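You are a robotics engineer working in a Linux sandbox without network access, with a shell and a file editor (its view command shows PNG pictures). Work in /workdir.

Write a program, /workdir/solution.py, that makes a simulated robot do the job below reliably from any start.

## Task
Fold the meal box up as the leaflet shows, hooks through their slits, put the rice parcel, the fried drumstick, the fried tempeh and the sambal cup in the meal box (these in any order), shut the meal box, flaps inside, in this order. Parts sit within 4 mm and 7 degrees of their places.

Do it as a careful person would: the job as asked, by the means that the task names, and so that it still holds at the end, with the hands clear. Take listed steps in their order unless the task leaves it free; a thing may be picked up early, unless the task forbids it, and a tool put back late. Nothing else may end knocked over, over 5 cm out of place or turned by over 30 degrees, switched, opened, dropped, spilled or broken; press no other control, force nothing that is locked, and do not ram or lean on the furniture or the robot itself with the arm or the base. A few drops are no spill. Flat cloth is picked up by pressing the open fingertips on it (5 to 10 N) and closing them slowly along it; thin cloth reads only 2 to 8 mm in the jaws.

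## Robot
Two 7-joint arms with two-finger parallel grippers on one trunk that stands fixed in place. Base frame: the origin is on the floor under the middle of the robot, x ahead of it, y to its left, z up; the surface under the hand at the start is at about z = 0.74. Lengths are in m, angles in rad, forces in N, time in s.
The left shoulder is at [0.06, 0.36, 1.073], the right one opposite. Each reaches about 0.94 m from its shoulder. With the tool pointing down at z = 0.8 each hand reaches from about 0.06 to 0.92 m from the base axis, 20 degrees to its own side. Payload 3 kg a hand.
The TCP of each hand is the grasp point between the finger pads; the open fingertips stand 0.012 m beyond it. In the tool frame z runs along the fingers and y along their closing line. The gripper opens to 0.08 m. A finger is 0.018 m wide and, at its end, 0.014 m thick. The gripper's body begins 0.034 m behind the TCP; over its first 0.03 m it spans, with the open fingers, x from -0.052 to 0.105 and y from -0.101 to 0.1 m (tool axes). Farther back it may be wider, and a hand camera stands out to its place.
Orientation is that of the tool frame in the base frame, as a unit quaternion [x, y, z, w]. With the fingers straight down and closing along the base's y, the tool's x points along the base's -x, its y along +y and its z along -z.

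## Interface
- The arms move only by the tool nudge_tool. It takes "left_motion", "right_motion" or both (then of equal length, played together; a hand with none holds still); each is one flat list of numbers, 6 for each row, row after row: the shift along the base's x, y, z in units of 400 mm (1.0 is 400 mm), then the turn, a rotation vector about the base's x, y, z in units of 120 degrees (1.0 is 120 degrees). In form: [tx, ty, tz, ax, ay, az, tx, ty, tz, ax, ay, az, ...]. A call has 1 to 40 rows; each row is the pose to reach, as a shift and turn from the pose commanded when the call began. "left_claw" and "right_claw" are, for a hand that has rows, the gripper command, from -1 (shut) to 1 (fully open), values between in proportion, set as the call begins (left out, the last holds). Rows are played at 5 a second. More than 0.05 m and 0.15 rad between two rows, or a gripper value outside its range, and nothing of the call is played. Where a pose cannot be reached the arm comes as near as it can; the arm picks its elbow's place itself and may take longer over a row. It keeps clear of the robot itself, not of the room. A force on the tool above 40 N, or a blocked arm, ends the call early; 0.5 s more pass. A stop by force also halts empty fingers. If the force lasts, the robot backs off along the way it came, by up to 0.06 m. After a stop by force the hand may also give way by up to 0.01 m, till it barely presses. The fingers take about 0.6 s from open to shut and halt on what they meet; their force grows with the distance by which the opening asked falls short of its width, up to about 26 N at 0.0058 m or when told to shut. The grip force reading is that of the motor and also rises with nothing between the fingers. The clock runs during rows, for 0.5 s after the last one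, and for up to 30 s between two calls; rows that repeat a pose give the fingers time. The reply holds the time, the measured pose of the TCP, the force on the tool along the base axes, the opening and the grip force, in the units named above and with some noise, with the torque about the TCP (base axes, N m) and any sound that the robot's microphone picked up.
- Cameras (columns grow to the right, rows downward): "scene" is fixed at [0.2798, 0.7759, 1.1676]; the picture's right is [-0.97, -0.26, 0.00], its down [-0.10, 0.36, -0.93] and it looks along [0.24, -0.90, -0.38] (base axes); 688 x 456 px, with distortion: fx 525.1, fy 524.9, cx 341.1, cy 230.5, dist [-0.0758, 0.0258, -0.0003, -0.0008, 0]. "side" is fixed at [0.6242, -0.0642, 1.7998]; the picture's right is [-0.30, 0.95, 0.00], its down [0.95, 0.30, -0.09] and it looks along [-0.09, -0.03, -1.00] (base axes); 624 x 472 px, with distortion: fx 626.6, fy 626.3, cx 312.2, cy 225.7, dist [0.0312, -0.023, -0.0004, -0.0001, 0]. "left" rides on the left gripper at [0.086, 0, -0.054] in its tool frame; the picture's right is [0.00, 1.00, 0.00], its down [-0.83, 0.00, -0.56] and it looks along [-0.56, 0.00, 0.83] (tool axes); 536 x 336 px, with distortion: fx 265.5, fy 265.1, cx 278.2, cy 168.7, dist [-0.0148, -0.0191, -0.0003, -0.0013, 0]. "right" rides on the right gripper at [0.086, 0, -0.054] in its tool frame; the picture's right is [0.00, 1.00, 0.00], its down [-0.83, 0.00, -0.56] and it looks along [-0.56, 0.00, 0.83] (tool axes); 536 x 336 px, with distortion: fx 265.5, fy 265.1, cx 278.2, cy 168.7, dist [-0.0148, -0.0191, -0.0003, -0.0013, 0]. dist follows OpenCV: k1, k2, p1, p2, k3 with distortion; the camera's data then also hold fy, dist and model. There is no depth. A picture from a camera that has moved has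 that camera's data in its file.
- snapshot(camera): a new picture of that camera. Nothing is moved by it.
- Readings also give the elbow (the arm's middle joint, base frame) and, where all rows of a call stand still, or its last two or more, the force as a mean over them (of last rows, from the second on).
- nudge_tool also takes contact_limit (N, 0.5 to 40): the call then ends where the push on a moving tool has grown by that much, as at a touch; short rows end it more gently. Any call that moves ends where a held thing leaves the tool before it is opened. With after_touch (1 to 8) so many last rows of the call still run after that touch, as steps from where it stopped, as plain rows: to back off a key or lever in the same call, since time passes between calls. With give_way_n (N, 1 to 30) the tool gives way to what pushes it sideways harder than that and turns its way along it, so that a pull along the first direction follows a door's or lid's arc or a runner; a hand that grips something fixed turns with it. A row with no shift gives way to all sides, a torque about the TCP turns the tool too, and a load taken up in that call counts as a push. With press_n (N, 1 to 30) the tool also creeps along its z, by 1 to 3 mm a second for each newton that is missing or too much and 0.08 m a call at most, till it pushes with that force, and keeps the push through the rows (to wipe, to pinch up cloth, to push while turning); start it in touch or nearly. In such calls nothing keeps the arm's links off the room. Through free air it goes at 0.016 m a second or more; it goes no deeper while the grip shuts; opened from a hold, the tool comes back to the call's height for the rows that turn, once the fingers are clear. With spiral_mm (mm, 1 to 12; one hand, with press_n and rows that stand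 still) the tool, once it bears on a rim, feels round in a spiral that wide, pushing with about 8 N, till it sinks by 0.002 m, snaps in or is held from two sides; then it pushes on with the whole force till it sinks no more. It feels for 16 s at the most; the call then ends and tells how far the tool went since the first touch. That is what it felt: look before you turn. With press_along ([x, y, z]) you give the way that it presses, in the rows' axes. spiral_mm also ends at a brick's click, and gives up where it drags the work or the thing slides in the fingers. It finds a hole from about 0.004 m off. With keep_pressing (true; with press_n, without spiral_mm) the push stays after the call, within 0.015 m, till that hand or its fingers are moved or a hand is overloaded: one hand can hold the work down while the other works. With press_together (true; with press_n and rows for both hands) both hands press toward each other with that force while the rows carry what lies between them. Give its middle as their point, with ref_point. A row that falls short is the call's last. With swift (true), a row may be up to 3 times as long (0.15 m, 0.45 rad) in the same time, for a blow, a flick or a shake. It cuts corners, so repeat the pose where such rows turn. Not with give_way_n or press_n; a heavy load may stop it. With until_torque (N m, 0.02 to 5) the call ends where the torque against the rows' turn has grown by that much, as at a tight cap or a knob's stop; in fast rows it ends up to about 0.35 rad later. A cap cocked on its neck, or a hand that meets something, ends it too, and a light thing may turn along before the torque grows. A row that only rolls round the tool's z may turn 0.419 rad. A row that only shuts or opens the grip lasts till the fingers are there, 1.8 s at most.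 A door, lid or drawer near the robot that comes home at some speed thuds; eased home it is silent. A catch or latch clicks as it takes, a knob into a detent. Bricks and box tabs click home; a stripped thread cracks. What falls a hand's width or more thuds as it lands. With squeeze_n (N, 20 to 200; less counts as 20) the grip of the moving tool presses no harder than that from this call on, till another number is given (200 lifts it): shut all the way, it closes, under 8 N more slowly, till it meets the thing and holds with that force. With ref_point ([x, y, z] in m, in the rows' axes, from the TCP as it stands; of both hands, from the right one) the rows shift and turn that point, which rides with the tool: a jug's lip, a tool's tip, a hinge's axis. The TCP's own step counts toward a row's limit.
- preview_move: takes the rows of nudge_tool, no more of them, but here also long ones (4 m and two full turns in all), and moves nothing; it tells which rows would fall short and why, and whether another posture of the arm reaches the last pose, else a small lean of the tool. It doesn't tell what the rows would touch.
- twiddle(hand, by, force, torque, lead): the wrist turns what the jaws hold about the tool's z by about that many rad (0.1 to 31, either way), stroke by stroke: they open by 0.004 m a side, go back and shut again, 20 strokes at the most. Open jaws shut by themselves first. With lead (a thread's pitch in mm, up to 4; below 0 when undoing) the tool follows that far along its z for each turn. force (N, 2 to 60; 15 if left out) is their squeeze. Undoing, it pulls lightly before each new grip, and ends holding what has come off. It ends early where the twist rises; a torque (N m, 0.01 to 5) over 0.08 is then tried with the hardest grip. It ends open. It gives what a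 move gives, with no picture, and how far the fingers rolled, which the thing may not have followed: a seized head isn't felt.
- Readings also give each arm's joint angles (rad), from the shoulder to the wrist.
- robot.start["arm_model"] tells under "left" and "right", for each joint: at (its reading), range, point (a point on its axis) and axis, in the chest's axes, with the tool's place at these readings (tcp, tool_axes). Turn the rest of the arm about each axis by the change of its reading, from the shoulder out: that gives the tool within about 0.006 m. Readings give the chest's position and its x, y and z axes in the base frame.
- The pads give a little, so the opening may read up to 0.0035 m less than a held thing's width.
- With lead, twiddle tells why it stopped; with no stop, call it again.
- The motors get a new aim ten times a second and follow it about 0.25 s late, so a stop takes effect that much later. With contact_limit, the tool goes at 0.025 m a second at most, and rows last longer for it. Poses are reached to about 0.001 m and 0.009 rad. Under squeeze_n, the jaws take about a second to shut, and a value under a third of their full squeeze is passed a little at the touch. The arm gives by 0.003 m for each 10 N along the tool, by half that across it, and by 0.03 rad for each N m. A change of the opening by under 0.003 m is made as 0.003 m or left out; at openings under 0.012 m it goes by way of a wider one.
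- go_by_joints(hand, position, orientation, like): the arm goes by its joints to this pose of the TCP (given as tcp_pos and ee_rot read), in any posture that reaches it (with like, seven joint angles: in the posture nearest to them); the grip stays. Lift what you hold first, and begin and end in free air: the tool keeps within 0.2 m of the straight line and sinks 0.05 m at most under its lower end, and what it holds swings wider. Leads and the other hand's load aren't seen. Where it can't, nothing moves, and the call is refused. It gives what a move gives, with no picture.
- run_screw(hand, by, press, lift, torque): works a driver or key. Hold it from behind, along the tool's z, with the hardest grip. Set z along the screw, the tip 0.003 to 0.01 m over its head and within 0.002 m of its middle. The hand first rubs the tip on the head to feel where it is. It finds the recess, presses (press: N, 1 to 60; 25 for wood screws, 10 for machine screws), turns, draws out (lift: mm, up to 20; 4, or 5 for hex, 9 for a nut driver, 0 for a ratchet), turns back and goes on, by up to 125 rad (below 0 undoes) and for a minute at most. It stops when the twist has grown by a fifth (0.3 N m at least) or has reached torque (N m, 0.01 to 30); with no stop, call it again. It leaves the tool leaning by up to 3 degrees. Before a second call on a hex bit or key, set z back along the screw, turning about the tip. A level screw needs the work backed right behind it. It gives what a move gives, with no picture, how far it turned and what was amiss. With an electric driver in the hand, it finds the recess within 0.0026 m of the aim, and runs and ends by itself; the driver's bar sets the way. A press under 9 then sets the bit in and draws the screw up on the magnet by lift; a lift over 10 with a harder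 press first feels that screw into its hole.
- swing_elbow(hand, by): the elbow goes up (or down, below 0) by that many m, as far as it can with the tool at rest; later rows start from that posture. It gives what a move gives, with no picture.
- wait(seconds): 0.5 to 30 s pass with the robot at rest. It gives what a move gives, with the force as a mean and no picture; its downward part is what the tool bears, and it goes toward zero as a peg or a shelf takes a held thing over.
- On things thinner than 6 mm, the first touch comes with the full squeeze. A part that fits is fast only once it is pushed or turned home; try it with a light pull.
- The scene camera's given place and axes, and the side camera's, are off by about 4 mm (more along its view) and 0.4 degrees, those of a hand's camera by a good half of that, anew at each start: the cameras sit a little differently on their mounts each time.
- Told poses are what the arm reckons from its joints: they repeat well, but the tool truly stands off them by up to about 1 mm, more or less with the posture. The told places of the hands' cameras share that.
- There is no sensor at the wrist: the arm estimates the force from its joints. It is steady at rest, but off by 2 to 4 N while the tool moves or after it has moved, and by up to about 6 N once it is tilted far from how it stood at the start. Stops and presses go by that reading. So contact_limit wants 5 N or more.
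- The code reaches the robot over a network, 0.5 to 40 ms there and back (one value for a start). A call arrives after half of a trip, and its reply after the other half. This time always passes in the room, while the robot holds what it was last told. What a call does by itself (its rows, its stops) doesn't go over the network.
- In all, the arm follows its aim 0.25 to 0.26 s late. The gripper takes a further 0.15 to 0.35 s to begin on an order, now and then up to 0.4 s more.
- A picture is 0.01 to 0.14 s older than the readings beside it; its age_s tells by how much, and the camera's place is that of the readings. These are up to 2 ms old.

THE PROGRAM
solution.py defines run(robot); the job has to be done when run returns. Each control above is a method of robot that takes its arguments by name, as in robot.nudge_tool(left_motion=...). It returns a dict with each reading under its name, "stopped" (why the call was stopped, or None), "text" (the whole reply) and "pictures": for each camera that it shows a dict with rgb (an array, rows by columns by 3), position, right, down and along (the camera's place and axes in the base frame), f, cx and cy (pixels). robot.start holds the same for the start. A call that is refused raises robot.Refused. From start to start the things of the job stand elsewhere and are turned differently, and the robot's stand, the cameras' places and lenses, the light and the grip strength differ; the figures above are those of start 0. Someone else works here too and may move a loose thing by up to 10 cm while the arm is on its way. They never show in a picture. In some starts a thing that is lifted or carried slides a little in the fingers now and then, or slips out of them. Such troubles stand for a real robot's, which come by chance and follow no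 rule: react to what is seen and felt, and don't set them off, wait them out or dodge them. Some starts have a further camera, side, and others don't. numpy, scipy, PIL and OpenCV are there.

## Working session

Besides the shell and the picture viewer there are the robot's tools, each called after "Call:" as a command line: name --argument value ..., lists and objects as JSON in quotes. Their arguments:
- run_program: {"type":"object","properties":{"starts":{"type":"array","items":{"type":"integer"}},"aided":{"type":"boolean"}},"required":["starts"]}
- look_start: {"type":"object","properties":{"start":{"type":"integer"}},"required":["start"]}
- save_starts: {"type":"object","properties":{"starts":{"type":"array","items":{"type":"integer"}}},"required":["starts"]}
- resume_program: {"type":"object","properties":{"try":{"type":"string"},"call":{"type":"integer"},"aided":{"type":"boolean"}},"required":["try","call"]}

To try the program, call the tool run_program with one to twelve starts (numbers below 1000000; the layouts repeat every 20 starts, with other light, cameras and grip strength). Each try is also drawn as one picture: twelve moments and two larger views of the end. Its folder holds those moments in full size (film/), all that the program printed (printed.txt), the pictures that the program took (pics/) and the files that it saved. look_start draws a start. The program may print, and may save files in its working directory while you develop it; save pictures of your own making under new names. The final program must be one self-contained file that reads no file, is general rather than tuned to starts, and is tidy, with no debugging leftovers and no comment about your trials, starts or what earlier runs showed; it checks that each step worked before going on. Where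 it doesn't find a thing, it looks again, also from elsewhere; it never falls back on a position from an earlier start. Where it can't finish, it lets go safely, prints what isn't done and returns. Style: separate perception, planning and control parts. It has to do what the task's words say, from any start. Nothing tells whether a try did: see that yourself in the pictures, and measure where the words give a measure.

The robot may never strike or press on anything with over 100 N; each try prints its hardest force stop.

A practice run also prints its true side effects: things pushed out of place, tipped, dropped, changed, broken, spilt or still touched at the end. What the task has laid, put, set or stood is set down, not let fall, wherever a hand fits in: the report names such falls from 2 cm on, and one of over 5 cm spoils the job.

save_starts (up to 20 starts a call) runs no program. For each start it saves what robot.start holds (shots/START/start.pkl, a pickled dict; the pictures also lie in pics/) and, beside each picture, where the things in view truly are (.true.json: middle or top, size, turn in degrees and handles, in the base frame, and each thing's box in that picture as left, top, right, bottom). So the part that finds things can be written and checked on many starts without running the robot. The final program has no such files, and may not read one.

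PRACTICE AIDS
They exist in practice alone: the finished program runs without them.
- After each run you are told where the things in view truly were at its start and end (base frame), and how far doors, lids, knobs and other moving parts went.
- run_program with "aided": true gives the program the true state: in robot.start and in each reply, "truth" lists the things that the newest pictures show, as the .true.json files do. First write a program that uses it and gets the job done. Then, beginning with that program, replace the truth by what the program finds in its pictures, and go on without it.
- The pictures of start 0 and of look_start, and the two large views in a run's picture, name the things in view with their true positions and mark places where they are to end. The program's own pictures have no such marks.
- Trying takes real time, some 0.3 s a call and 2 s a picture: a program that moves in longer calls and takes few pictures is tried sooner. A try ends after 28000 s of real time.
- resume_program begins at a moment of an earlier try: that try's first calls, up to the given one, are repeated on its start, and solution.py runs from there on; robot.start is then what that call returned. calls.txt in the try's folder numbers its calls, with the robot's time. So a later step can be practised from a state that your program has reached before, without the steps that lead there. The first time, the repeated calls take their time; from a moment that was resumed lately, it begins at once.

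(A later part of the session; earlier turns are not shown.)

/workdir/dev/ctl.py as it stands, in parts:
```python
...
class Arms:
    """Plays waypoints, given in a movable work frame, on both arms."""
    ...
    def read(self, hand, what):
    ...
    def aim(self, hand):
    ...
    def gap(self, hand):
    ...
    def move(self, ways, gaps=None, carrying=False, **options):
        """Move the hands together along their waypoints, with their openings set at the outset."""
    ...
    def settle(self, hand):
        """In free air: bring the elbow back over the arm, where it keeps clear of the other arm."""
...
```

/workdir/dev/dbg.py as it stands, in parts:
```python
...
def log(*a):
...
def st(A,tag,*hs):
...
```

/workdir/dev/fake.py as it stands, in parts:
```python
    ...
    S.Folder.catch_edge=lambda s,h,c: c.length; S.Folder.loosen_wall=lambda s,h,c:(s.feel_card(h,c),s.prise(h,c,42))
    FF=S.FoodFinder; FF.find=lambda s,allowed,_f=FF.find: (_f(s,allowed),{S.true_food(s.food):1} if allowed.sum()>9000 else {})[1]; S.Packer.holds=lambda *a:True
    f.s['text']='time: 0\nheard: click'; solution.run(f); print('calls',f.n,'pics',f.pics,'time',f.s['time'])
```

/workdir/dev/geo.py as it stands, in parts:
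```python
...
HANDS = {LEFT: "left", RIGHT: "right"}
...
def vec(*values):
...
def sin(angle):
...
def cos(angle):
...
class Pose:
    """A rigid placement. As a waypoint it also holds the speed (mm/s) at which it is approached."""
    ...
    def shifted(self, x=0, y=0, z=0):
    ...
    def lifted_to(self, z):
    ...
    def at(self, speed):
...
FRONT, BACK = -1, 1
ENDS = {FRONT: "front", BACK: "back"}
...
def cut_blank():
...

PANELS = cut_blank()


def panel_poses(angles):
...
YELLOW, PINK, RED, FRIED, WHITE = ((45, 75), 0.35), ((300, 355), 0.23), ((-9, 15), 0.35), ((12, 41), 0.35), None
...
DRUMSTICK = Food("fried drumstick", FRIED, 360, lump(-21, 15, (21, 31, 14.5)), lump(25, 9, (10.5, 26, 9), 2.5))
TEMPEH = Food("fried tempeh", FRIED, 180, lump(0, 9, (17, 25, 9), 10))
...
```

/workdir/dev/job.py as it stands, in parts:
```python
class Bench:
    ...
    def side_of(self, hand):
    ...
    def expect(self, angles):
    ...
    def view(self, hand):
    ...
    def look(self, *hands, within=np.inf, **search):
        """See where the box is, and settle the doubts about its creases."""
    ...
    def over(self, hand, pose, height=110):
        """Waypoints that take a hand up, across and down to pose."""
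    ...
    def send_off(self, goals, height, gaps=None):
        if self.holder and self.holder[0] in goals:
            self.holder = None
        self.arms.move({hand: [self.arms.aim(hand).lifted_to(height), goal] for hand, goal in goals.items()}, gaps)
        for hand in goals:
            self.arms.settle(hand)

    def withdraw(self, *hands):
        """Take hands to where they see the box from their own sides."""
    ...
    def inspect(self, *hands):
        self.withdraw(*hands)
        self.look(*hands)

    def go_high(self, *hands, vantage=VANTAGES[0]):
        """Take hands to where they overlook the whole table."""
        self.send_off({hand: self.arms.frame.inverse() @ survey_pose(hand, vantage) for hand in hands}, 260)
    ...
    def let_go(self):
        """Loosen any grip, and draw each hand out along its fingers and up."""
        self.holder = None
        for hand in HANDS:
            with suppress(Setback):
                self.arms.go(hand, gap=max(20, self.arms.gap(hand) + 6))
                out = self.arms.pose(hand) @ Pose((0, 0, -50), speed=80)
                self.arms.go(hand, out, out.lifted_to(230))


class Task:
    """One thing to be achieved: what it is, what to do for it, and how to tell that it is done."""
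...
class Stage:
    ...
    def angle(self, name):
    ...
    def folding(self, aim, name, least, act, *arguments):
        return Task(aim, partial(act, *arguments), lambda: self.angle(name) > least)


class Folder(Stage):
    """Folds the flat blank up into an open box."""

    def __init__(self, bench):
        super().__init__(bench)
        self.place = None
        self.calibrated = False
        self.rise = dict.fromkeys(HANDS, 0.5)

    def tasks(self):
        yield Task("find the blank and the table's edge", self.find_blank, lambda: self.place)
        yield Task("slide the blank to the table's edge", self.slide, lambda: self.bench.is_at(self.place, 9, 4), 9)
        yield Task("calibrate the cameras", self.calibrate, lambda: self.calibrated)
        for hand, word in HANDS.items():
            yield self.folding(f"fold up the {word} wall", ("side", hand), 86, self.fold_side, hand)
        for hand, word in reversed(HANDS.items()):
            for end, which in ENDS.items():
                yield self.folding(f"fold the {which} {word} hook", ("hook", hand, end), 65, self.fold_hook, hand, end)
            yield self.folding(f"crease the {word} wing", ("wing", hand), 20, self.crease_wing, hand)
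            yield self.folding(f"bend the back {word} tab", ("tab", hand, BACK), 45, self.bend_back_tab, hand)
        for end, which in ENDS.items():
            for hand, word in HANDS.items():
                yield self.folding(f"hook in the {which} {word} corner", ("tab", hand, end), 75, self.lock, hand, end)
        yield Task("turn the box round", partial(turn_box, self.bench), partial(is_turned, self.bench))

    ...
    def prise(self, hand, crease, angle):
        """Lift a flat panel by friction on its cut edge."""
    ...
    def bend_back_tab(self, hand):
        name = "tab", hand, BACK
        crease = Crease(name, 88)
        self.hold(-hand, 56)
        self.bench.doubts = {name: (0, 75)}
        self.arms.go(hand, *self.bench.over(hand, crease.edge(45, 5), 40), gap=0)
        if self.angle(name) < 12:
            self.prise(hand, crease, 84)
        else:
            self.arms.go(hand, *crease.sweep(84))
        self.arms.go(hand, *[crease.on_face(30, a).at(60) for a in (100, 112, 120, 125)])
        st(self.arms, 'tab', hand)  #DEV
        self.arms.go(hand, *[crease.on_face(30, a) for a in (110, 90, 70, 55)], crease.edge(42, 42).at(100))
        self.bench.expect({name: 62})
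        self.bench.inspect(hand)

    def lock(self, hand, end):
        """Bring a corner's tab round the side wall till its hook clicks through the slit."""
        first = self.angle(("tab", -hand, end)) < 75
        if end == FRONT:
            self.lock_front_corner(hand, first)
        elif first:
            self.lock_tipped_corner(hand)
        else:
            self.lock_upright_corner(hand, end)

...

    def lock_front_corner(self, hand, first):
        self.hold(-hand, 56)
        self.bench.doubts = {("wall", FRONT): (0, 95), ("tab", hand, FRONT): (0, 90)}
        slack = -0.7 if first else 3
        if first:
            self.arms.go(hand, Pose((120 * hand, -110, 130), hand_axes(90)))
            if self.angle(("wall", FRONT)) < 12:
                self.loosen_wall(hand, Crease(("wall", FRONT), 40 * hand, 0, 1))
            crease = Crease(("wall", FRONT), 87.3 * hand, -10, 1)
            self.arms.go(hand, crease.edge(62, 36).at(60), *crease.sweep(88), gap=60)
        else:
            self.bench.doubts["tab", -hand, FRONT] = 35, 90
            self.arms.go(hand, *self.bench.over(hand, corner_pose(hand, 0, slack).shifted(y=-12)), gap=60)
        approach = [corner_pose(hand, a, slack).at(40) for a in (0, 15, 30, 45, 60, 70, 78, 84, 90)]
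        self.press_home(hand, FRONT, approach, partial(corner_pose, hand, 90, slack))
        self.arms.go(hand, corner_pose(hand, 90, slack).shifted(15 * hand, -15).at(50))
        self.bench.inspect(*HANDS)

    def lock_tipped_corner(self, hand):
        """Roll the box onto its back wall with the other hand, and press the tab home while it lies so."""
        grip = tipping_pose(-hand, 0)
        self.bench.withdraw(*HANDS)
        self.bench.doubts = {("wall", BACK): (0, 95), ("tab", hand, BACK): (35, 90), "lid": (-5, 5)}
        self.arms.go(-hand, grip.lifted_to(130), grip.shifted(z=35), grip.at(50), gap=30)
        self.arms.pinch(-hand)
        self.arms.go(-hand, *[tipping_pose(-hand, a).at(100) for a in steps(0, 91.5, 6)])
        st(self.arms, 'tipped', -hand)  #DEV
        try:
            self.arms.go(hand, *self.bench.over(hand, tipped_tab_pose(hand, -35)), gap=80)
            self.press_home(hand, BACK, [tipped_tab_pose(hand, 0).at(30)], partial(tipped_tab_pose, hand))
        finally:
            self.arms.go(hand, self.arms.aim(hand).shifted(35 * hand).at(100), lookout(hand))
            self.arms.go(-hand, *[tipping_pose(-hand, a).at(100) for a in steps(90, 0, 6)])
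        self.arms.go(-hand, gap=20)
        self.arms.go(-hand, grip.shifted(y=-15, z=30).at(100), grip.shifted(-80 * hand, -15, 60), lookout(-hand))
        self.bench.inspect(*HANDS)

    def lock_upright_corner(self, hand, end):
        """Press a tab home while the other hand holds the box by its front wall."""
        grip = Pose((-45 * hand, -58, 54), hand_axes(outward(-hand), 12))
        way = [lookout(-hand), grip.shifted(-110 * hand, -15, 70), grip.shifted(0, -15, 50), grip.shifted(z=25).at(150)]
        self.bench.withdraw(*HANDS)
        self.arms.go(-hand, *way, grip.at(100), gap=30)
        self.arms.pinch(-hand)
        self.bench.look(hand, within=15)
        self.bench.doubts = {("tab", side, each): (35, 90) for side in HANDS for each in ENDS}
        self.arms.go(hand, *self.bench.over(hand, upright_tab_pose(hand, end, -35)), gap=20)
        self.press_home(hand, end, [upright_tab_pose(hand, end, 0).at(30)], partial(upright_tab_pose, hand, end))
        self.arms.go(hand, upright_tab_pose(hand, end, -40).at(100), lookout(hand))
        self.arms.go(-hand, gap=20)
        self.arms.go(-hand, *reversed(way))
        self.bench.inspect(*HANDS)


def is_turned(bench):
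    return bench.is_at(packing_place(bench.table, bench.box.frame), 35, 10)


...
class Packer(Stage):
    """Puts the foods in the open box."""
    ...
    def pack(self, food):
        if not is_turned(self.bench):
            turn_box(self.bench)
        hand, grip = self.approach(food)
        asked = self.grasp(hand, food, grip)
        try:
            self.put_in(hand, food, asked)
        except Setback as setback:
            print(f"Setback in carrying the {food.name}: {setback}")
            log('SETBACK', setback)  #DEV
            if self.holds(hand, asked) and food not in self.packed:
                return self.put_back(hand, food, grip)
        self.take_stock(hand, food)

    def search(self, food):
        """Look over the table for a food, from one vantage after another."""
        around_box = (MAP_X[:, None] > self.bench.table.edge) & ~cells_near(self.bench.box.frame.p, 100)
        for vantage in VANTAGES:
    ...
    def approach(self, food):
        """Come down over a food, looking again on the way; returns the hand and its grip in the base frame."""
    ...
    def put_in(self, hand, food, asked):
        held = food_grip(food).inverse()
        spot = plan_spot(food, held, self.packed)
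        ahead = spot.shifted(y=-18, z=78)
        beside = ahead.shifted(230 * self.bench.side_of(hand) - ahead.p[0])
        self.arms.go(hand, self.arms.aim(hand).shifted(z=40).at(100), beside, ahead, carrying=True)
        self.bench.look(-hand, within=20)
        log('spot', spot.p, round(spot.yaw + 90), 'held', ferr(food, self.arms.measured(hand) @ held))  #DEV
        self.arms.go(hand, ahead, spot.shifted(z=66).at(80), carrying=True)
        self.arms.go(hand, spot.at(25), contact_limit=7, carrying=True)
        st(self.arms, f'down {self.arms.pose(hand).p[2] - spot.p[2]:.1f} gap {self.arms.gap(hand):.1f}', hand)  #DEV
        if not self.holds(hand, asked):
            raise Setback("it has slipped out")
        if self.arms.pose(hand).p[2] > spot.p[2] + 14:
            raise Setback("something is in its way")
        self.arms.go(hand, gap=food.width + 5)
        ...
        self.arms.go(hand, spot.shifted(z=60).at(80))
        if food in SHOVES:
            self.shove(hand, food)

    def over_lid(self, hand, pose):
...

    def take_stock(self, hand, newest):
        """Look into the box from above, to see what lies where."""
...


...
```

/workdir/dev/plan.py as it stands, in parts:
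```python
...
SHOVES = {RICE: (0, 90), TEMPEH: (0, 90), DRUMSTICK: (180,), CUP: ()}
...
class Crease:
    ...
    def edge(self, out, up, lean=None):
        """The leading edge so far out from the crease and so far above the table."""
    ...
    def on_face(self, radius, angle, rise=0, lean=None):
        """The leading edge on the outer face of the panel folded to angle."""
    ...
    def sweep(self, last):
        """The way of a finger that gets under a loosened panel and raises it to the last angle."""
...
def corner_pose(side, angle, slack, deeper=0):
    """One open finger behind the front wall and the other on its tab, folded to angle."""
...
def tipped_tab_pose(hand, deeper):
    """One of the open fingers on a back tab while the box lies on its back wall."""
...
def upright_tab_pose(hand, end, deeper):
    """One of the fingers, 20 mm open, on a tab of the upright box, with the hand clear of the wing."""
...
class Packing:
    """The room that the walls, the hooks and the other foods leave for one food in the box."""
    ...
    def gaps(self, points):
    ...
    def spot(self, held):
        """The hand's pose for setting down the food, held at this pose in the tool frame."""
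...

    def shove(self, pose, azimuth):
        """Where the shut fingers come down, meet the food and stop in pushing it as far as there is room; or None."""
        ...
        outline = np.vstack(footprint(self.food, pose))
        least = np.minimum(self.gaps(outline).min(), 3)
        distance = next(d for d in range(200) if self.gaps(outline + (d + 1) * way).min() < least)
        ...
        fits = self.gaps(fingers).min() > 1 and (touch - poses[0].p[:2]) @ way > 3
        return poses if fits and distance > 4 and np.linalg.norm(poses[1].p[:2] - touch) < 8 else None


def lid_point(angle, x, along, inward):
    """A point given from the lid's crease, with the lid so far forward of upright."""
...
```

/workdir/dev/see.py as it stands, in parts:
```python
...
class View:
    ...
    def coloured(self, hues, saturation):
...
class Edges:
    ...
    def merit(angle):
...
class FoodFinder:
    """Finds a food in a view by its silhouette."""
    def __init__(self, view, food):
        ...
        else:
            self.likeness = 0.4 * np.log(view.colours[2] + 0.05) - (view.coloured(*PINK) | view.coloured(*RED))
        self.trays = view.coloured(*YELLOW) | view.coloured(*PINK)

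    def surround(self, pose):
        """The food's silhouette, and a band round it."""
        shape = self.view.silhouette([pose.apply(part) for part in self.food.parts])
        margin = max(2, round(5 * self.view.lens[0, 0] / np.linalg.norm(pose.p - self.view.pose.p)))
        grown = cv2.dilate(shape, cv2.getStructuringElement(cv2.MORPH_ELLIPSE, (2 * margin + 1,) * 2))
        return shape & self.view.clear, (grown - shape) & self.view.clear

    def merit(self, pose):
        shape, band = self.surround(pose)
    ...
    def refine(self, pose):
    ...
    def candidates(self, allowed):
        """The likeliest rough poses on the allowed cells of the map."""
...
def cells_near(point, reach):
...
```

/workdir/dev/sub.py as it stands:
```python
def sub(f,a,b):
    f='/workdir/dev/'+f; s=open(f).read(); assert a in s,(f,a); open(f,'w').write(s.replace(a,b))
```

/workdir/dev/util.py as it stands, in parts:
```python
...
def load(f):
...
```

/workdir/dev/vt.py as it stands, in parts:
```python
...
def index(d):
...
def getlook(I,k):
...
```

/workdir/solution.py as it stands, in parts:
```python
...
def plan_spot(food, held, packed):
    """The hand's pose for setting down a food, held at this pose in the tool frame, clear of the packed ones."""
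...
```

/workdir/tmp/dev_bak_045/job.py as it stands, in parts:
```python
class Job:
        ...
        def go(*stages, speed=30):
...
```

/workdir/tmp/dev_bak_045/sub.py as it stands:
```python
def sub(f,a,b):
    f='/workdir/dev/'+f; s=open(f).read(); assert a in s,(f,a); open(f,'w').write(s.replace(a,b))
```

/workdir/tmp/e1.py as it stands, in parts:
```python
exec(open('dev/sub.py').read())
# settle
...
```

View /workdir/tmp/a.png

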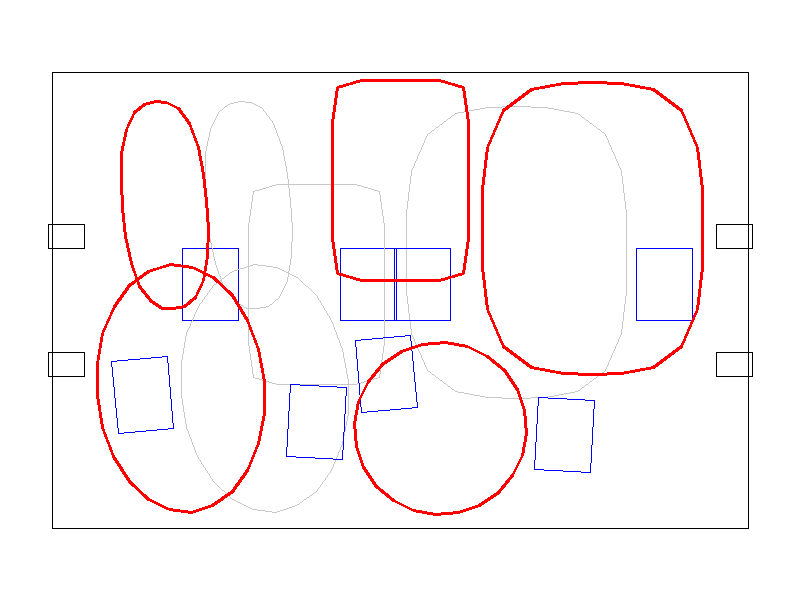

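```bash
cd /workdir && cat > tmp/e2.py <<'E'
exec(open('dev/sub.py').read())
sub('plan.py','least = np.minimum(self.gaps(outline).min(), 3)','least = min(self.gaps(outline).min(), 4)')
sub('geo.py','''PANELS = cut_blank()
''','''PANELS = cut_blank()
TABS = [("tab", side, end) for end in ENDS for side in HANDS]
''')
sub('geo.py','''    return poses


''','''    return poses

''')
sub('job.py','''        self.withdraw(*hands)
        self.look(*hands)
''','''        self.withdraw(*hands)
        if len(hands) == 2:
            self.doubts |= {tab: (35, 90) for tab in TABS if self.box.angles[tab] > 75}
        self.look(*hands)
''')
sub('job.py','''        for hand in HANDS:
            with suppress(Setback):
                self.arms.go(hand, gap=max(20, self.arms.gap(hand) + 6))
                out = self.arms.pose(hand) @ Pose((0, 0, -50), speed=80)
                self.arms.go(hand, out, out.lifted_to(230))
''','''        for hand in 2 * list(HANDS):
            with suppress(Setback):
                if self.arms.pose(hand).p[2] < 220:
                    self.arms.go(hand, gap=max(20, self.arms.gap(hand) + 6))
                    out = self.arms.pose(hand) @ Pose((0, 0, -50), speed=80)
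                    self.arms.go(hand, out, out.lifted_to(230))
''')
sub('job.py','''        return Task(aim, partial(act, *arguments), lambda: self.angle(name) > least)
''','''        return Task(aim, partial(act, *arguments), lambda: self.angle(name) > least)

    def open_corners(self):
        return [tab[1:] for tab in TABS if self.angle(tab) < 75]

    def squeeze_corner(self):
        """On the upright box: press a tab home while the other hand presses on the tab opposite."""
        hand, end = self.open_corners()[0]

        def both(deeper, speed):
            self.arms.move({each: [upright_tab_pose(self.bench.side_of(each), end, deeper).at(speed)] for each in HANDS})
        hand = self.bench.side_of(hand)
        self.bench.inspect(*HANDS)
        self.bench.doubts = dict.fromkeys(TABS, (35, 90))
        self.arms.move({each: self.bench.over(each, upright_tab_pose(self.bench.side_of(each), end, -42)) for each in HANDS},
                       dict.fromkeys(HANDS, 20))
        self.arms.go(-hand, upright_tab_pose(self.bench.side_of(-hand), end, -1).at(40))
        both(0, 30)
        st(self.arms, 'squeeze 0', 1, -1)  #DEV
        both(4, 10)
        st(self.arms, 'squeeze 4', 1, -1)  #DEV
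        both(-42, 60)
        st(self.arms, 'off')  #DEV
        self.bench.expect({("tab", side, end): 90 for side in HANDS})
        self.bench.inspect(*HANDS)
''')
sub('job.py','''        for end, which in ENDS.items():
            for hand, word in HANDS.items():
                yield self.folding(f"hook in the {which} {word} corner", ("tab", hand, end), 75, self.lock, hand, end)
''','''        yield Task("hook in the four corners", self.lock_corner, lambda: not self.open_corners(), 10)
''')
s=open('dev/job.py').read()
a=s.index('    def lock(self, hand, end):'); b=s.index('    def lock_front_corner')
s=s[:a]+'''    def lock_corner(self):
        """Bring a corner's tab round the side wall till its hook clicks through the slit."""
        hand, end = self.open_corners()[0]
        first = (-hand, end) in self.open_corners()
        if self.angle(("wall", BACK)) > 75:
            self.squeeze_corner()
        elif end == FRONT:
            self.lock_front_corner(hand, first)
        else:
            self.lock_tipped_corner(hand)

    def press_home(self, hand, end, way):
        """Push a tab well past the click of its hook, as a hook that has only just caught works loose."""
        self.arms.clicks = 0
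        self.arms.go(hand, *way)
        st(self.arms, 'pressed', hand, -hand)  #DEV
        if self.arms.clicks:
            self.bench.expect({("wall", end): 90, ("tab", hand, end): 90})

'''+s[b:]
a=s.index('    def lock_upright_corner'); b=s.index('\ndef is_turned')
s=s[:a-1]+s[b-1:]
open('dev/job.py','w').write(s)
sub('job.py','''            self.bench.doubts["tab", -hand, FRONT] = 35, 90
''','')
sub('job.py','''        self.press_home(hand, FRONT, approach, partial(corner_pose, hand, 90, slack))
        self.arms.go(hand, corner_pose(hand, 90, slack).shifted(15 * hand, -15).at(50))
''','''        self.press_home(hand, FRONT, approach + [corner_pose(hand, 90, slack, 5).at(10)])
        self.arms.go(hand, approach[-1], approach[-1].shifted(15 * hand, -15).at(50))
        st(self.arms, 'off')  #DEV
''')
sub('job.py','''[tipped_tab_pose(hand, 0).at(30)], partial(tipped_tab_pose, hand))''','''[tipped_tab_pose(hand, 0).at(30), tipped_tab_pose(hand, 4).at(10)])''')
# back tab in two stages
sub('job.py','''        self.arms.go(hand, *self.bench.over(hand, crease.edge(45, 5), 40), gap=0)
        if self.angle(name) < 12:
            self.prise(hand, crease, 84)
        else:
            self.arms.go(hand, *crease.sweep(84))
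        self.arms.go(hand, *[crease.on_face(30, a).at(60) for a in (100, 112, 120, 125)])
''','''        self.arms.go(hand, *self.bench.over(hand, crease.edge(46, 5), 40), gap=0)
        if self.angle(name) < 15:
            self.prise(hand, crease, 56)
            self.arms.go(hand, crease.edge(46, 28).at(60))
            st(self.arms, 'loose', hand)  #DEV
        self.arms.go(hand, *crease.sweep(88), *[crease.on_face(30, a).at(60) for a in (100, 112, 120, 125)])
''')
# packer
sub('job.py','spot = plan_spot(food, held, self.packed)','spot = Packing(food, self.packed).spot(held)')
sub('job.py','''        if food in SHOVES:
            self.shove(hand, food)
''','')
sub('job.py','''        self.take_stock(hand, food)

''','''        self.take_stock(hand, food)
        for azimuth in SHOVES[food] if food in self.packed else ():
            self.shove(hand, food, azimuth)

''')
s=open('dev/job.py').read()
a=s.index('    def shove(self'); b=s.index('    def take_stock')
s=s[:a]+'''    def shove(self, hand, food, azimuth):
        """Push a food aside with the shut fingers, to make room for the next."""
        way = Packing(food, self.packed).shove(self.packed[food], azimuth)
        log('shove', azimuth, way and [p.p[:2] for p in way])  #DEV
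        if not way:
            return
        start, touch, end = way
        self.arms.go(hand, start.shifted(z=57), gap=0)
        self.arms.go(hand, start.shifted(z=22).at(80))
        self.arms.go(hand, start.at(25), end.at(20), contact_limit=7)
        st(self.arms, 'shoved', hand)  #DEV
        direction = vec(cos(azimuth), sin(azimuth), 0)
        reached = self.arms.aim(hand)
        self.packed[food] = self.packed[food].shifted(*direction * max((reached.p - touch.p) @ direction, 0))
        clear = reached.shifted(*-3 * direction)
        self.arms.go(hand, clear, clear.shifted(z=57).at(80))
        self.take_stock(hand, food)

'''+s[b:]
open('dev/job.py','w').write(s)
sub('job.py','''            self.arms.settle(hand)
            pose = best''','''            if height > 100:
                self.arms.settle(hand)
            pose = best''')
sub('fake.py','S.Packer.holds=lambda *a:True','S.Packer.holds=lambda *a:True; S.Arms.pinch=lambda s,h:s.go(h,gap=0)')
E
python3 tmp/e2.py; python3 dev/mk.py; python3 dev/fake.py 10; grep -h "food" runs/047_start2/log.txt runs/047_start9/log.txt | cut -c1-100 | head -70
```

```text
The meal box is folded, filled and shut.
calls 231 pics 90 time 548.1
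  food46 parcel err[629.3 480.    0. ] 19 0.50t 0.44t
  food46 parcel err[1.1 0.6 0. ] -0 0.85t 0.42
  food47 parcel err[-0.7 -0.6  0. ] 0 0.89t 0.38
  food48 parcel err[-0.3 -0.2  0. ] 1 0.87t 0.38
  food51 parcel
  food53 mstick err[-0.2 -1.2  0. ] 4 0.82t 0.50t
  food53 mstick
  food54 mstick err[-1.  -1.8  0. ] -0 0.90t 0.51t
  food55 mstick err[-1.5 -2.   0. ] -0 0.91t 0.48t
  food58 parcel err[ 1.  -1.3 -1. ] 1 0.68
  food58 mstick err[-1.2 -0.9 -1. ] -0 0.89
  food60 tempeh err[-2.8  3.5  0. ] -11 0.65t
  food60 tempeh
  food61 tempeh err[1.8 0.2 0. ] 1 0.89t
  food62 tempeh err[1.6 0.8 0. ] 0 0.95t
  food65 parcel err[ 2.   1.4 -1. ] -1 0.73
  food65 mstick err[-1.9 -0.9 -1. ] 0 0.90
  food65 tempeh err[ 1.3  0.8 -1. ] -0 0.94
  food66 parcel err[ -72.3 -906.2    0. ] -2 0.49t 0.49
  food66 parcel err[-0.5  0.2  0. ] 6 0.83t 0.51
  food67 parcel err[-0.3 -0.8  0. ] 0 0.89t 0.51t
  food68 parcel err[-0.2 -1.9  0. ] 0 0.90t 0.58t
  food71 parcel
  food73 mstick err[2.2 2.4 0. ] 1 0.82t 0.52t
  food73 mstick
  food74 mstick err[-0.3 -1.5  0. ] 0 0.88t 0.50t
  food75 mstick err[-0.3 -2.5  0. ] 0 0.91t 0.48t
  food78 parcel err[-1.9 -2.4 -1. ] 4 0.64
  food78 mstick err[-1. -0. -1.] 1 0.91
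```

```bash
cd /workdir && cat dev/vt.py; cat tmp/show.py; ls -d runs/04[0-9]* runs/05* | tr '\n' ' '
```

```text
import time,pickle
for f in('geo','see','plan','util'): exec(compile(open(f'/workdir/dev/{f}.py').read(),f'/workdir/dev/{f}.py','exec'))
np.set_printoptions(precision=1,suppress=True,linewidth=200)
CAM=Pose((86,0,-54),np.column_stack([(0,1,0),(-.829,0,-.559),(-.559,0,.829)]))
FLAT={n:0 for n in PANELS}
def mkview(p,hand,mounts,gap=80):
    told=Pose(1000*np.array(p['position']),np.column_stack([p[a] for a in('right','down','along')])); tcp=told@CAM.inverse()
    return View(hand,p,mounts,[tcp.apply(b) for b in hand_blocks(gap,False)])
def draw(v,box,s=2,crop=True):
    im=cv2.resize(np.clip(v.rgb*(0.6+0.6*v.clear[...,None]),0,255).astype('u1'),None,fx=s,fy=s,interpolation=cv2.INTER_CUBIC); e=Edges(v,box)
    for p,k in zip(e.pixel,e.support()): cv2.circle(im,tuple(np.round(((p+.5)*s-.5)*16).astype(int).tolist()),14,(0,255,0) if k>0 else (255,0,0),-1,cv2.LINE_AA,4)
    if crop and len(e.pixel):
        lo=np.maximum(0,(e.pixel.min(0)-25)*s).astype(int); hi=((e.pixel.max(0)+25)*s).astype(int); im=im[lo[1]:hi[1],lo[0]:hi[0]]
    return im
mkp=lambda t:Pose(t[0],np.array(t[1]))
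def runpics(d): return {tuple(np.round(json.load(open(f))['position'],3)):f[:-5]+'.png' for f in glob.glob(d+'/pics/*t.json') if 'true' not in f}
def handpics(d): return [f for f in sorted(glob.glob(d+'/pics/*t.png'),key=lambda f:int(os.path.basename(f).split('_')[0])) if not os.path.basename(f).startswith('000')]
def review(f,v,M):
    parts=[mkp(p).apply(b) for h,(p,g) in v['arms'].items() for b in hand_blocks(g,h!=v['hand'])]
    p=load(f); assert np.abs(p['position']-v['pos']).max()<1e-3,(f,v['t']); return View(v['hand'],p,M,parts)
def looks(d): return [eval(l) for l in open(d+'/looks.txt')]
def mkbox(b): return b and Box(flat_pose(*b[0],b[1]),b[2])
trace_edge=trace_food=lambda *a:None
def index(d):
    "look number -> (record, picture files); the calibration's is negative"
    out={}; P=handpics(d); ns=[int(l.split()[0][4:]) for l in open(d+'/log.txt') if l.startswith('LOOK')]
    for n,r in zip(ns,looks(d)):
        out[n if len(r['views'])<4 else -n]=(r,P[n-len(r['views']):n])
    return out
def getlook(I,k):
    r,fs=I[k]; M={h:mkp(m) for h,m in r['mounts'].items()}
    return [review(f,v,M) for f,v in zip(fs,r['views'])],mkbox(r['prior']),mkbox(r.get('true')),r['scans']
def recal(I):
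    k=[k for k in I if k<0][0]; V,B,T,S=getlook(I,k); M=V[0].mounts
    for h in M: M[h]=Pose()
    for _ in range(2): B=fit_box(V,B,mounts=M)
    return V,B,T,M
exec(open('/workdir/dev/vt.py').read())
d=glob.glob('/workdir/runs/'+sys.argv[1]+'*')[0]; I=index(d); ims=[]; s=float(sys.argv[2]); cols=int(sys.argv[3])
for a in sys.argv[4:]:
    k=int(a.rstrip('lr+')); V,B,T,S=getlook(I,k); F=mkbox(I[k][0]['box']) or B
    for v in V:
        if a.rstrip('+')[-1].isdigit() or HANDS[v.hand][0] in a:
            if '+' in a: im=draw(v,F,s)
            else:
                px=Edges(v,F,True).pixel; lo=np.maximum(0,px.min(0)-20).astype(int); hi=(px.max(0)+20).astype(int)
                im=cv2.resize((255*(np.clip(v.rgb,0,255)/255)**.65).astype('u1')[lo[1]:hi[1],lo[0]:hi[0]],None,fx=s,fy=s,interpolation=cv2.INTER_CUBIC)
            im=im.copy(); cv2.putText(im,f'{k}{HANDS[v.hand][0]}',(3,14),0,0.5,(255,255,0),1); ims.append(im)
montage(ims,'/workdir/tmp/a.png',cols=cols)
runs/040_start11 runs/040_start12 runs/040_start16 runs/040_start2 runs/040_start4 runs/040_start9 runs/041_start11 runs/042_start11 runs/043_start11 runs/044_start0 runs/045_start12 runs/045_start2 runs/045_start4 runs/045_start9 runs/046_start2 runs/047_start11 runs/047_start2 runs/047_start9 runs/048_start2 runs/049_start2 runs/050_start11 
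```

```bash
cd /workdir && cat > tmp/e3.py <<'E'
exec(open('dev/sub.py').read())
sub('see.py','''        self.trays = view.coloured(*YELLOW) | view.coloured(*PINK)
''','''        self.trays = view.coloured(*YELLOW) | view.coloured(*PINK)
        if food is TEMPEH:
            self.blot_out(FoodFinder(view, DRUMSTICK))

    def blot_out(self, rival):
        """Take a larger food of the same colour out of the likeness."""
        for pose in map(rival.refine, rival.candidates(True)):
            if rival.merit(pose) > 0.7:
                self.likeness[sum(rival.surround(pose)) > 0] = 0
''')
E
python3 tmp/e3.py; cat > tmp/f1.py <<'E'
exec(open('/workdir/dev/vt.py').read())
for r in '041_start11 044_start0 045_start12 045_start2 045_start4 045_start9 047_start11 047_start9'.split():
    d='/workdir/runs/'+r; I=index(d); V,B,T,S=getlook(I,2)
    TR={}
    for f in glob.glob(f"/workdir/shots/{r.split('start')[1]}/pics/*.true.json"): TR.update({t['name']:t for t in json.load(open(f))['things']})
    o=r
    for food in (TEMPEH,DRUMSTICK):
        F=FoodFinder(V[0],food); t=1000*vec(*TR[food.name]['centre'])
        P=[F.refine(p) for p in F.candidates(cells_near((60,360),800))]
        o+=' | '+food.name[-6:]+' '+' '.join(f"{F.merit(p):.2f}@{np.linalg.norm(p.p[:2]-t[:2]):.0f}" for p in P)
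    print(o)
E
python3 tmp/f1.py
```

```text
041_start11 | tempeh 0.70@3 | mstick 0.80@7 0.52@36 0.47@100 0.49@92Traceback (most recent call last):
  File "/workdir/tmp/f1.py", line 3, in <module>
    d='/workdir/runs/'+r; I=index(d); V,B,T,S=getlook(I,2)
                                              ~~~~~~~^^^^^
  File "<string>", line 31, in getlook
KeyError: 2
```

```bash
cd /workdir && sed -i "s/'041_start11 044_start0 /'/; s/V,B,T,S=getlook(I,2)/V,B,T,S=getlook(I,min(k for k in I if k>0))/" tmp/f1.py && python3 tmp/f1.py
```

```text
045_start12 | tempeh 0.62@6 | mstick 0.79@7 0.54@32 0.44@95 0.46@106
045_start2 | tempeh 0.65@4 | mstick 0.81@7 0.46@78 0.49@103 0.50@47
045_start4 | tempeh 0.71@3 | mstick 0.78@4 0.55@36 0.46@102 0.46@102
045_start9 | tempeh 0.74@5 | mstick 0.85@6 0.53@41 0.47@89 0.51@99
047_start11 | tempeh 0.69@2 | mstick 0.81@4 0.48@101 0.51@38 0.48@89
047_start9 | tempeh 0.75@3 | mstick 0.84@5 0.52@40 0.48@87 0.52@99
```

```bash
cd /workdir
python3 dev/mk.py && python3 dev/fake.py 10
```

```text
The meal box is folded, filled and shut.
calls 231 pics 90 time 548.1
```

Call:
run_program --starts '[2,9,11,5]' --aided true

```text
start 2: the program ran to its end; ended at 651 s after 360 calls; force stops 1, the hardest at 40 N; side effects: none; picture: runs/051_start2/film.png
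truly, at the start (base frame, m): meal box middle [0.573, -0.093, 0.741], turned -97.0 degrees; rice parcel middle [0.581, -0.472, 0.76], turned 44.0 degrees; meal box inside top [0.573, -0.093, 0.741], turned -97.0 degrees; fried drumstick middle [0.711, 0.249, 0.759], turned 64.0 degrees; fried tempeh middle [0.797, 0.216, 0.753], turned 50.0 degrees; sambal cup middle [0.652, -0.536, 0.757], turned 48.0 degrees; meal box back right hook middle [0.632, -0.237, 0.741], turned to 0.0 degrees (shut 90.0, open 0.0); meal box right wall middle [0.558, -0.21, 0.741], turned to 0.0 degrees (shut 90.0, open 0.0); meal box back right corner tab middle [0.644, -0.212, 0.741], turned to 0.0 degrees (shut 90.0, open 0.0); pink tray middle [0.611, -0.499, 0.746], turned 48.0 degrees; meal box front right hook middle [0.481, -0.218, 0.741], turned to 0.0 degrees (shut 90.0, open 0.0); meal box left wall middle [0.588, 0.023, 0.741], turned to 0.0 degrees (shut 90.0, open 0.0); meal box front left hook middle [0.515, 0.051, 0.741], turned to 0.0 degrees (shut 90.0, open 0.0); meal box back left hook middle [0.666, 0.031, 0.741], turned to 0.0 degrees (shut 90.0, open 0.0); meal box front left corner tab middle [0.503, 0.026, 0.741], turned to 0.0 degrees (shut 90.0, open 0.0); meal box front right corner tab middle [0.475, -0.19, 0.741], turned to 0.0 degrees (shut 90.0, open 0.0)
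truly, at the end (base frame, m): meal box middle [0.619, -0.072, 0.741], turned -94.0 degrees; rice parcel middle [0.634, -0.084, 0.757], turned 72.0 degrees; meal box inside top [0.619, -0.072, 0.741], turned -94.0 degrees; fried drumstick middle [0.711, 0.249, 0.759], turned 64.0 degrees; fried tempeh middle [0.797, 0.216, 0.753], turned 50.0 degrees; sambal cup middle [0.652, -0.536, 0.757], turned 48.0 degrees; meal box right lid wing middle [0.628, -0.168, 0.835], turned to 23.9 degrees (shut 90.0, open 0.0); meal box tuck flap middle [0.598, -0.07, 0.891], turned to -53.9 degrees (shut 90.0, open 0.0); pink tray middle [0.611, -0.499, 0.746], turned 48.0 degrees
truly, parts that move: meal box back right hook turns from 90 (shut) to 0 (open) degrees: 0 at the start, -0.3 to 172 on the way, 88.1 at the end; meal box right wall turns from 90 (shut) to 0 (open) degrees: 0 at the start, 0 to 168 on the way, 91 at the end; meal box back right corner tab turns from 90 (shut) to 0 (open) degrees: 0 at the start, -0.2 to 122.3 on the way, 90.6 at the end; meal box front right hook turns from 90 (shut) to 0 (open) degrees: 0 at the start, -0.2 to 172 on the way, 88.2 at the end; meal box left wall turns from 90 (shut) to 0 (open) degrees: 0 at the start, 0 to 168.9 on the way, 91 at the end; meal box front left hook turns from 90 (shut) to 0 (open) degrees: 0 at the start, -0.2 to 172 on the way, 88.3 at the end; meal box back left hook turns from 90 (shut) to 0 (open) degrees: 0 at the start, -0.1 to 172 on the way, 85 at the end; meal box front left corner tab turns from 90 (shut) to 0 (open) degrees: 0 at the start, -0.2 to 90.8 on the way, 90.3 at the end
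Setback in trying to put the rice parcel in the box: a move was stopped in row 3 (right hand): the force on the tool passed its limit at 40 N (the readings are from after the stop); the commanded pose is now the measured one
Setback in trying to put the fried tempeh in the box: the fingers have missed the card
Setback in trying to put the fried tempeh in the box: the box is nowhere to be seen
Setback in trying to put the fried tempeh in the box: the box is nowhere to be seen
Setback in trying to put the fried tempeh in the box: the box is nowhere to be seen
Setback in trying to put the fried tempeh in the box: the box is nowhere to be seen
Setback in trying to put the fried tempeh in the box: the box is nowhere to be seen
Not done: put the fried tempeh in the box; put the fried drumstick in the box; put the sambal cup in the box; crease the tuck flap; bend the lid forward; shut the lid with its flaps inside

start 9: the program ran to its end; ended at 451 s after 264 calls; force stops 3, the hardest at 40 N; side effects: none; picture: runs/051_start9/film.png
truly, at the start (base frame, m): meal box middle [0.482, -0.117, 0.741], turned 46.0 degrees; rice parcel middle [0.585, -0.518, 0.76], turned -169.0 degrees; meal box inside top [0.482, -0.117, 0.741], turned 46.0 degrees; fried drumstick middle [0.442, 0.351, 0.759], turned 15.0 degrees; fried tempeh middle [0.473, 0.265, 0.753], turned 1.0 degrees; sambal cup middle [0.56, -0.427, 0.757], turned -165.0 degrees; meal box front left corner tab middle [0.467, -0.254, 0.741], turned to 0.0 degrees (shut 90.0, open 0.0); pink tray middle [0.575, -0.48, 0.746], turned -165.0 degrees; meal box front wall middle [0.544, -0.177, 0.741], turned to -0.0 degrees (shut 90.0, open 0.0); meal box back right hook middle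 [0.522, 0.033, 0.741], turned to 0.0 degrees (shut 90.0, open 0.0); meal box back right corner tab middle [0.497, 0.021, 0.741], turned to 0.0 degrees (shut 90.0, open 0.0); meal box right wall middle [0.564, -0.033, 0.741], turned to 0.0 degrees (shut 90.0, open 0.0); leaflet middle [0.763, -0.118, 0.873], turned -86.0 degrees; meal box left wall middle [0.4, -0.201, 0.741], turned to 0.0 degrees (shut 90.0, open 0.0); meal box front right hook middle [0.631, -0.074, 0.741], turned to 0.0 degrees (shut 90.0, open 0.0); meal box right lid wing middle [0.425, 0.072, 0.741], turned to 0.0 degrees (shut 90.0, open 0.0)
truly, at the end (base frame, m): meal box middle [0.426, 0.005, 0.763], turned 92.0 degrees; rice parcel middle [0.585, -0.518, 0.76], turned -169.0 degrees; meal box inside top [0.425, 0.005, 0.763], turned 92.0 degrees; fried drumstick middle [0.442, 0.351, 0.759], turned 15.0 degrees; fried tempeh middle [0.473, 0.265, 0.753], turned 1.0 degrees; sambal cup middle [0.56, -0.427, 0.757], turned -165.0 degrees; meal box front wall middle [0.469, 0.007, 0.811], turned to 90.2 degrees (shut 90.0, open 0.0); meal box front right corner tab middle [0.449, 0.096, 0.803], turned to 90.5 degrees (shut 90.0, open 0.0); meal box front left corner tab middle [0.455, -0.084, 0.803], turned to 90.4 degrees (shut 90.0, open 0.0); meal box right wall middle [0.412, 0.093, 0.79], turned to 90.9 degrees (shut 90.0, open 0.0); meal box front right hook middle [0.433, 0.09, 0.786], turned to 88.7 degrees (shut 90.0, open 0.0); meal box left wall middle [0.418, -0.082, 0.79], turned to 91.9 degrees (shut 90.0, open 0.0); meal box front left hook middle [0.439, -0.079, 0.786], turned to 88.2 degrees (shut 90.0, open 0.0); meal box back right hook middle [0.35, 0.109, 0.778],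 turned to 88.1 degrees (shut 90.0, open 0.0); meal box back left corner tab middle [0.348, -0.097, 0.757], turned to 59.8 degrees (shut 90.0, open 0.0); meal box back right corner tab middle [0.341, 0.102, 0.757], turned to 60.2 degrees (shut 90.0, open 0.0)
truly, parts that move: meal box front left corner tab turns from 90 (shut) to 0 (open) degrees: 0 at the start, -0.1 to 90.7 on the way, 90.4 at the end; meal box front wall turns from 90 (shut) to 0 (open) degrees: -0 at the start, -0.1 to 90.4 on the way, 90.2 at the end; meal box back right hook turns from 90 (shut) to 0 (open) degrees: 0 at the start, -0.2 to 172 on the way, 88.1 at the end; meal box back right corner tab turns from 90 (shut) to 0 (open) degrees: 0 at the start, -0.2 to 123.1 on the way, 60.2 at the end; meal box right wall turns from 90 (shut) to 0 (open) degrees: 0 at the start, 0 to 167.8 on the way, 90.9 at the end; meal box left wall turns from 90 (shut) to 0 (open) degrees: 0 at the start, 0 to 168.4 on the way, 91.9 at the end; meal box front right hook turns from 90 (shut) to 0 (open) degrees: 0 at the start, -0.2 to 172 on the way, 88.7 at the end; meal box right lid wing turns from 90 (shut) to 0 (open) degrees: 0 at the start, 0 to 73.5 on the way, 34.6 at the end
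Setback in trying to fold the back left hook: a move was stopped in row 6 (left hand): the force on the tool passed its limit at 40 N (the readings are from after the stop); the commanded pose is now the measured one
Setback in trying to hook in the four corners: a move was stopped in row 8 (left hand): the force on the tool passed its limit at 40 N (the readings are from after the stop); the commanded pose is now the measured one
Setback in trying to hook in the four corners: a move was stopped in row 17 (right hand): the force on the tool passed its limit at 40 N (the readings are from after the stop); the commanded pose is now the measured one
Setback in trying to hook in the four corners: the box is nowhere to be seen
Setback in trying to hook in the four corners: the box is nowhere to be seen
Setback in trying to hook in the four corners: the box is nowhere to be seen
Setback in trying to hook in the four corners: the box is nowhere to be seen
Setback in trying to hook in the four corners: the box is nowhere to be seen
Setback in trying to hook in the four corners: the box is nowhere to be seen
Setback in trying to hook in the four corners: the box is nowhere to be seen
Not done: hook in the four corners; turn the box round; put the rice parcel in the box; put the fried tempeh in the box; put the fried drumstick in the box; put the sambal cup in the box; crease the tuck flap; bend the lid forward; shut the lid with its flaps inside

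start 11: the program ran to its end; ended at 356 s after 202 calls; force stops 0; side effects: none; picture: runs/051_start11/film.png
truly, at the start (base frame, m): meal box middle [0.545, -0.189, 0.741], turned -41.0 degrees; rice parcel middle [0.455, -0.44, 0.76], turned 71.0 degrees; meal box inside top [0.545, -0.189, 0.741], turned -41.0 degrees; fried drumstick middle [0.539, 0.202, 0.759], turned -50.0 degrees; fried tempeh middle [0.473, 0.138, 0.753], turned -64.0 degrees; sambal cup middle [0.547, -0.464, 0.757], turned 75.0 degrees; pink tray middle [0.494, -0.45, 0.746], turned 75.0 degrees; meal box left lid wing middle [0.587, 0.004, 0.741], turned to 0.0 degrees (shut 90.0, open 0.0); meal box back left corner tab middle [0.52, -0.053, 0.741], turned to 0.0 degrees (shut 90.0, open 0.0); meal box back left hook middle [0.494, -0.042, 0.741], turned to 0.0 degrees (shut 90.0, open 0.0); meal box lid middle [0.659, -0.059, 0.741], turned to -0.0 degrees (shut 90.0, open 0.0); meal box front right corner tab middle [0.57, -0.325, 0.741], turned to 0.0 degrees (shut 90.0, open 0.0); meal box tuck flap middle [0.706, -0.006, 0.741], turned to 0.0 degrees (shut 90.0, open 0.0); meal box back wall middle [0.603, -0.123, 0.741], turned to -0.0 degrees (shut 90.0, open 0.0); meal box front right hook middle [0.596, -0.335, 0.741], turned to 0.0 degrees (shut 90.0, open 0.0); yellow tray middle [0.526, 0.176, 0.746], turned -58.0 degrees
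truly, at the end (base frame, m): meal box middle [0.471, -0.133, 0.741], turned 88.0 degrees; rice parcel middle [0.455, -0.44, 0.76], turned 71.0 degrees; meal box inside top [0.471, -0.133, 0.741], turned 88.0 degrees; fried drumstick middle [0.539, 0.202, 0.759], turned -50.0 degrees; fried tempeh middle [0.473, 0.138, 0.753], turned -64.0 degrees; sambal cup middle [0.547, -0.464, 0.757], turned 75.0 degrees; meal box right wall middle [0.474, -0.045, 0.77], turned to 91.0 degrees (shut 90.0, open 0.0); meal box back right corner tab middle [0.389, -0.021, 0.741], turned to 0.3 degrees (shut 90.0, open 0.0); meal box back right hook middle [0.399, 0.005, 0.741], turned to -0.0 degrees (shut 90.0, open 0.0); meal box right lid wing middle [0.301, -0.032, 0.741], turned to 0.9 degrees (shut 90.0, open 0.0); meal box back wall middle [0.384, -0.13, 0.741], turned to -0.0 degrees (shut 90.0, open 0.0); meal box front right hook middle [0.551, -0.005, 0.746], turned to 88.3 degrees (shut 90.0, open 0.0); meal box lid middle [0.298, -0.128, 0.741], turned to 0.1 degrees (shut 90.0, open 0.0); meal box front right corner tab middle [0.56, -0.027, 0.741], turned to 0.2 degrees (shut 90.0, open 0.0); meal box left wall middle [0.468, -0.221, 0.77], turned to 90.7 degrees (shut 90.0, open 0.0); meal box back left hook middle [0.392, -0.236, 0.778], turned to 88.4 degrees (shut 90.0, open 0.0)
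truly, parts that move: meal box left lid wing turns from 90 (shut) to 0 (open) degrees: 0 at the start, 0 to 70 on the way, 32.2 at the end; meal box back left corner tab turns from 90 (shut) to 0 (open) degrees: 0 at the start, -0.2 to 121.6 on the way, 60.4 at the end; meal box back left hook turns from 90 (shut) to 0 (open) degrees: 0 at the start, -0.2 to 172 on the way, 88.4 at the end; meal box lid turns from 90 (shut) to 0 (open) degrees: -0 at the start, -1 to 0.6 on the way, 0.1 at the end; meal box front right corner tab turns from 90 (shut) to 0 (open) degrees: 0 at the start, -0.2 to 0.2 on the way, 0.2 at the end; meal box tuck flap turns from 90 (shut) to 0 (open) degrees: 0 at the start, 0 to 0 on the way, -0 at the end; meal box back wall turns from 90 (shut) to 0 (open) degrees: -0 at the start, -0 to 0.1 on the way, -0 at the end; meal box front right hook turns from 90 (shut) to 0 (open) degrees: 0 at the start, -0.2 to 172 on the way, 88.3 at the end
Setback in trying to fold the back left hook: an arm fell short of its pose
Setback in trying to fold the back left hook: an arm fell short of its pose
Setback in trying to fold the back left hook: the box is nowhere to be seen
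Setback in trying to fold the back left hook: the box is nowhere to be seen
Setback in trying to fold the back left hook: the box is nowhere to be seen
Not done: fold the back left hook; crease the left wing; bend the back left tab; hook in the four corners; turn the box round; put the rice parcel in the box; put the fried tempeh in the box; put the fried drumstick in the box; put the sambal cup in the box; crease the tuck flap; bend the lid forward; shut the lid with its flaps inside

start 5: the program ran to its end; ended at 625 s after 357 calls; force stops 2, the hardest at 43 N; side effects: none; picture: runs/051_start5/film.png
truly, at the start (base frame, m): meal box middle [0.614, 0.057, 0.741], turned -21.0 degrees; rice parcel middle [0.572, -0.389, 0.76], turned -172.0 degrees; meal box inside top [0.614, 0.057, 0.741], turned -21.0 degrees; fried drumstick middle [0.666, 0.429, 0.759], turned -94.0 degrees; fried tempeh middle [0.574, 0.428, 0.753], turned -108.0 degrees; sambal cup middle [0.552, -0.296, 0.757], turned -168.0 degrees; pink tray middle [0.563, -0.35, 0.746], turned -168.0 degrees; yellow tray middle [0.638, 0.419, 0.746], turned -102.0 degrees; meal box left lid wing middle [0.587, 0.253, 0.741], turned to 0.0 degrees (shut 90.0, open 0.0); meal box tuck flap middle [0.701, 0.285, 0.741], turned to 0.0 degrees (shut 90.0, open 0.0); meal box front wall middle [0.583, -0.024, 0.741], turned to -0.0 degrees (shut 90.0, open 0.0); meal box front right corner tab middle [0.686, -0.061, 0.741], turned to 0.0 degrees (shut 90.0, open 0.0); meal box lid middle [0.676, 0.219, 0.741], turned to -0.0 degrees (shut 90.0, open 0.0); meal box front right hook middle [0.713, -0.062, 0.741], turned to 0.0 degrees (shut 90.0, open 0.0); meal box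 back left corner tab middle [0.543, 0.176, 0.741], turned to 0.0 degrees (shut 90.0, open 0.0); meal box back left hook middle [0.515, 0.177, 0.741], turned to 0.0 degrees (shut 90.0, open 0.0)
truly, at the end (base frame, m): meal box middle [0.595, 0.013, 0.741], turned -89.0 degrees; rice parcel middle [0.613, -0.006, 0.757], turned 83.0 degrees; meal box inside top [0.595, 0.013, 0.741], turned -89.0 degrees; fried drumstick middle [0.666, 0.429, 0.759], turned -94.0 degrees; fried tempeh middle [0.574, 0.428, 0.753], turned -108.0 degrees; sambal cup middle [0.552, -0.296, 0.757], turned -168.0 degrees; pink tray middle [0.563, -0.35, 0.746], turned -168.0 degrees; yellow tray middle [0.638, 0.419, 0.746], turned -102.0 degrees
truly, parts that move: meal box left lid wing turns from 90 (shut) to 0 (open) degrees: 0 at the start, 0 to 72.6 on the way, 34 at the end; meal box tuck flap turns from 90 (shut) to 0 (open) degrees: 0 at the start, -86.1 to 0 on the way, -44.2 at the end; meal box front wall turns from 90 (shut) to 0 (open) degrees: -0 at the start, -0 to 90.5 on the way, 90.5 at the end; meal box front right corner tab turns from 90 (shut) to 0 (open) degrees: 0 at the start, -0.2 to 90.7 on the way, 90.3 at the end; meal box lid turns from 90 (shut) to 0 (open) degrees: -0 at the start, -1.8 to 68.9 on the way, 37 at the end; meal box front right hook turns from 90 (shut) to 0 (open) degrees: 0 at the start, -0.1 to 172 on the way, 88.7 at the end; meal box back left corner tab turns from 90 (shut) to 0 (open) degrees: 0 at the start, -0.1 to 124 on the way, 90.7 at the end; meal box back left hook turns from 90 (shut) to 0 (open) degrees: 0 at the start, -0.1 to 172 on the way, 87.8 at the end
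Setback in trying to hook in the four corners: a move was stopped in row 8 (left hand): the force on the tool passed its limit at 40 N (the readings are from after the stop); the commanded pose is now the measured one
Setback in trying to put the rice parcel in the box: a move was stopped in row 3 (right hand): the force on the tool passed its limit at 43 N (the readings are from after the stop); the commanded pose is now the measured one
Setback in trying to put the rice parcel in the box: the box is nowhere to be seen
Setback in trying to put the rice parcel in the box: the box is nowhere to be seen
Setback in trying to put the rice parcel in the box: the box is nowhere to be seen
Setback in trying to put the rice parcel in the box: the box is nowhere to be seen
Setback in trying to put the rice parcel in the box: the box is nowhere to be seen
Not done: put the rice parcel in the box; put the fried tempeh in the box; put the fried drumstick in the box; put the sambal cup in the box; crease the tuck flap; bend the lid forward; shut the lid with its flaps inside
```

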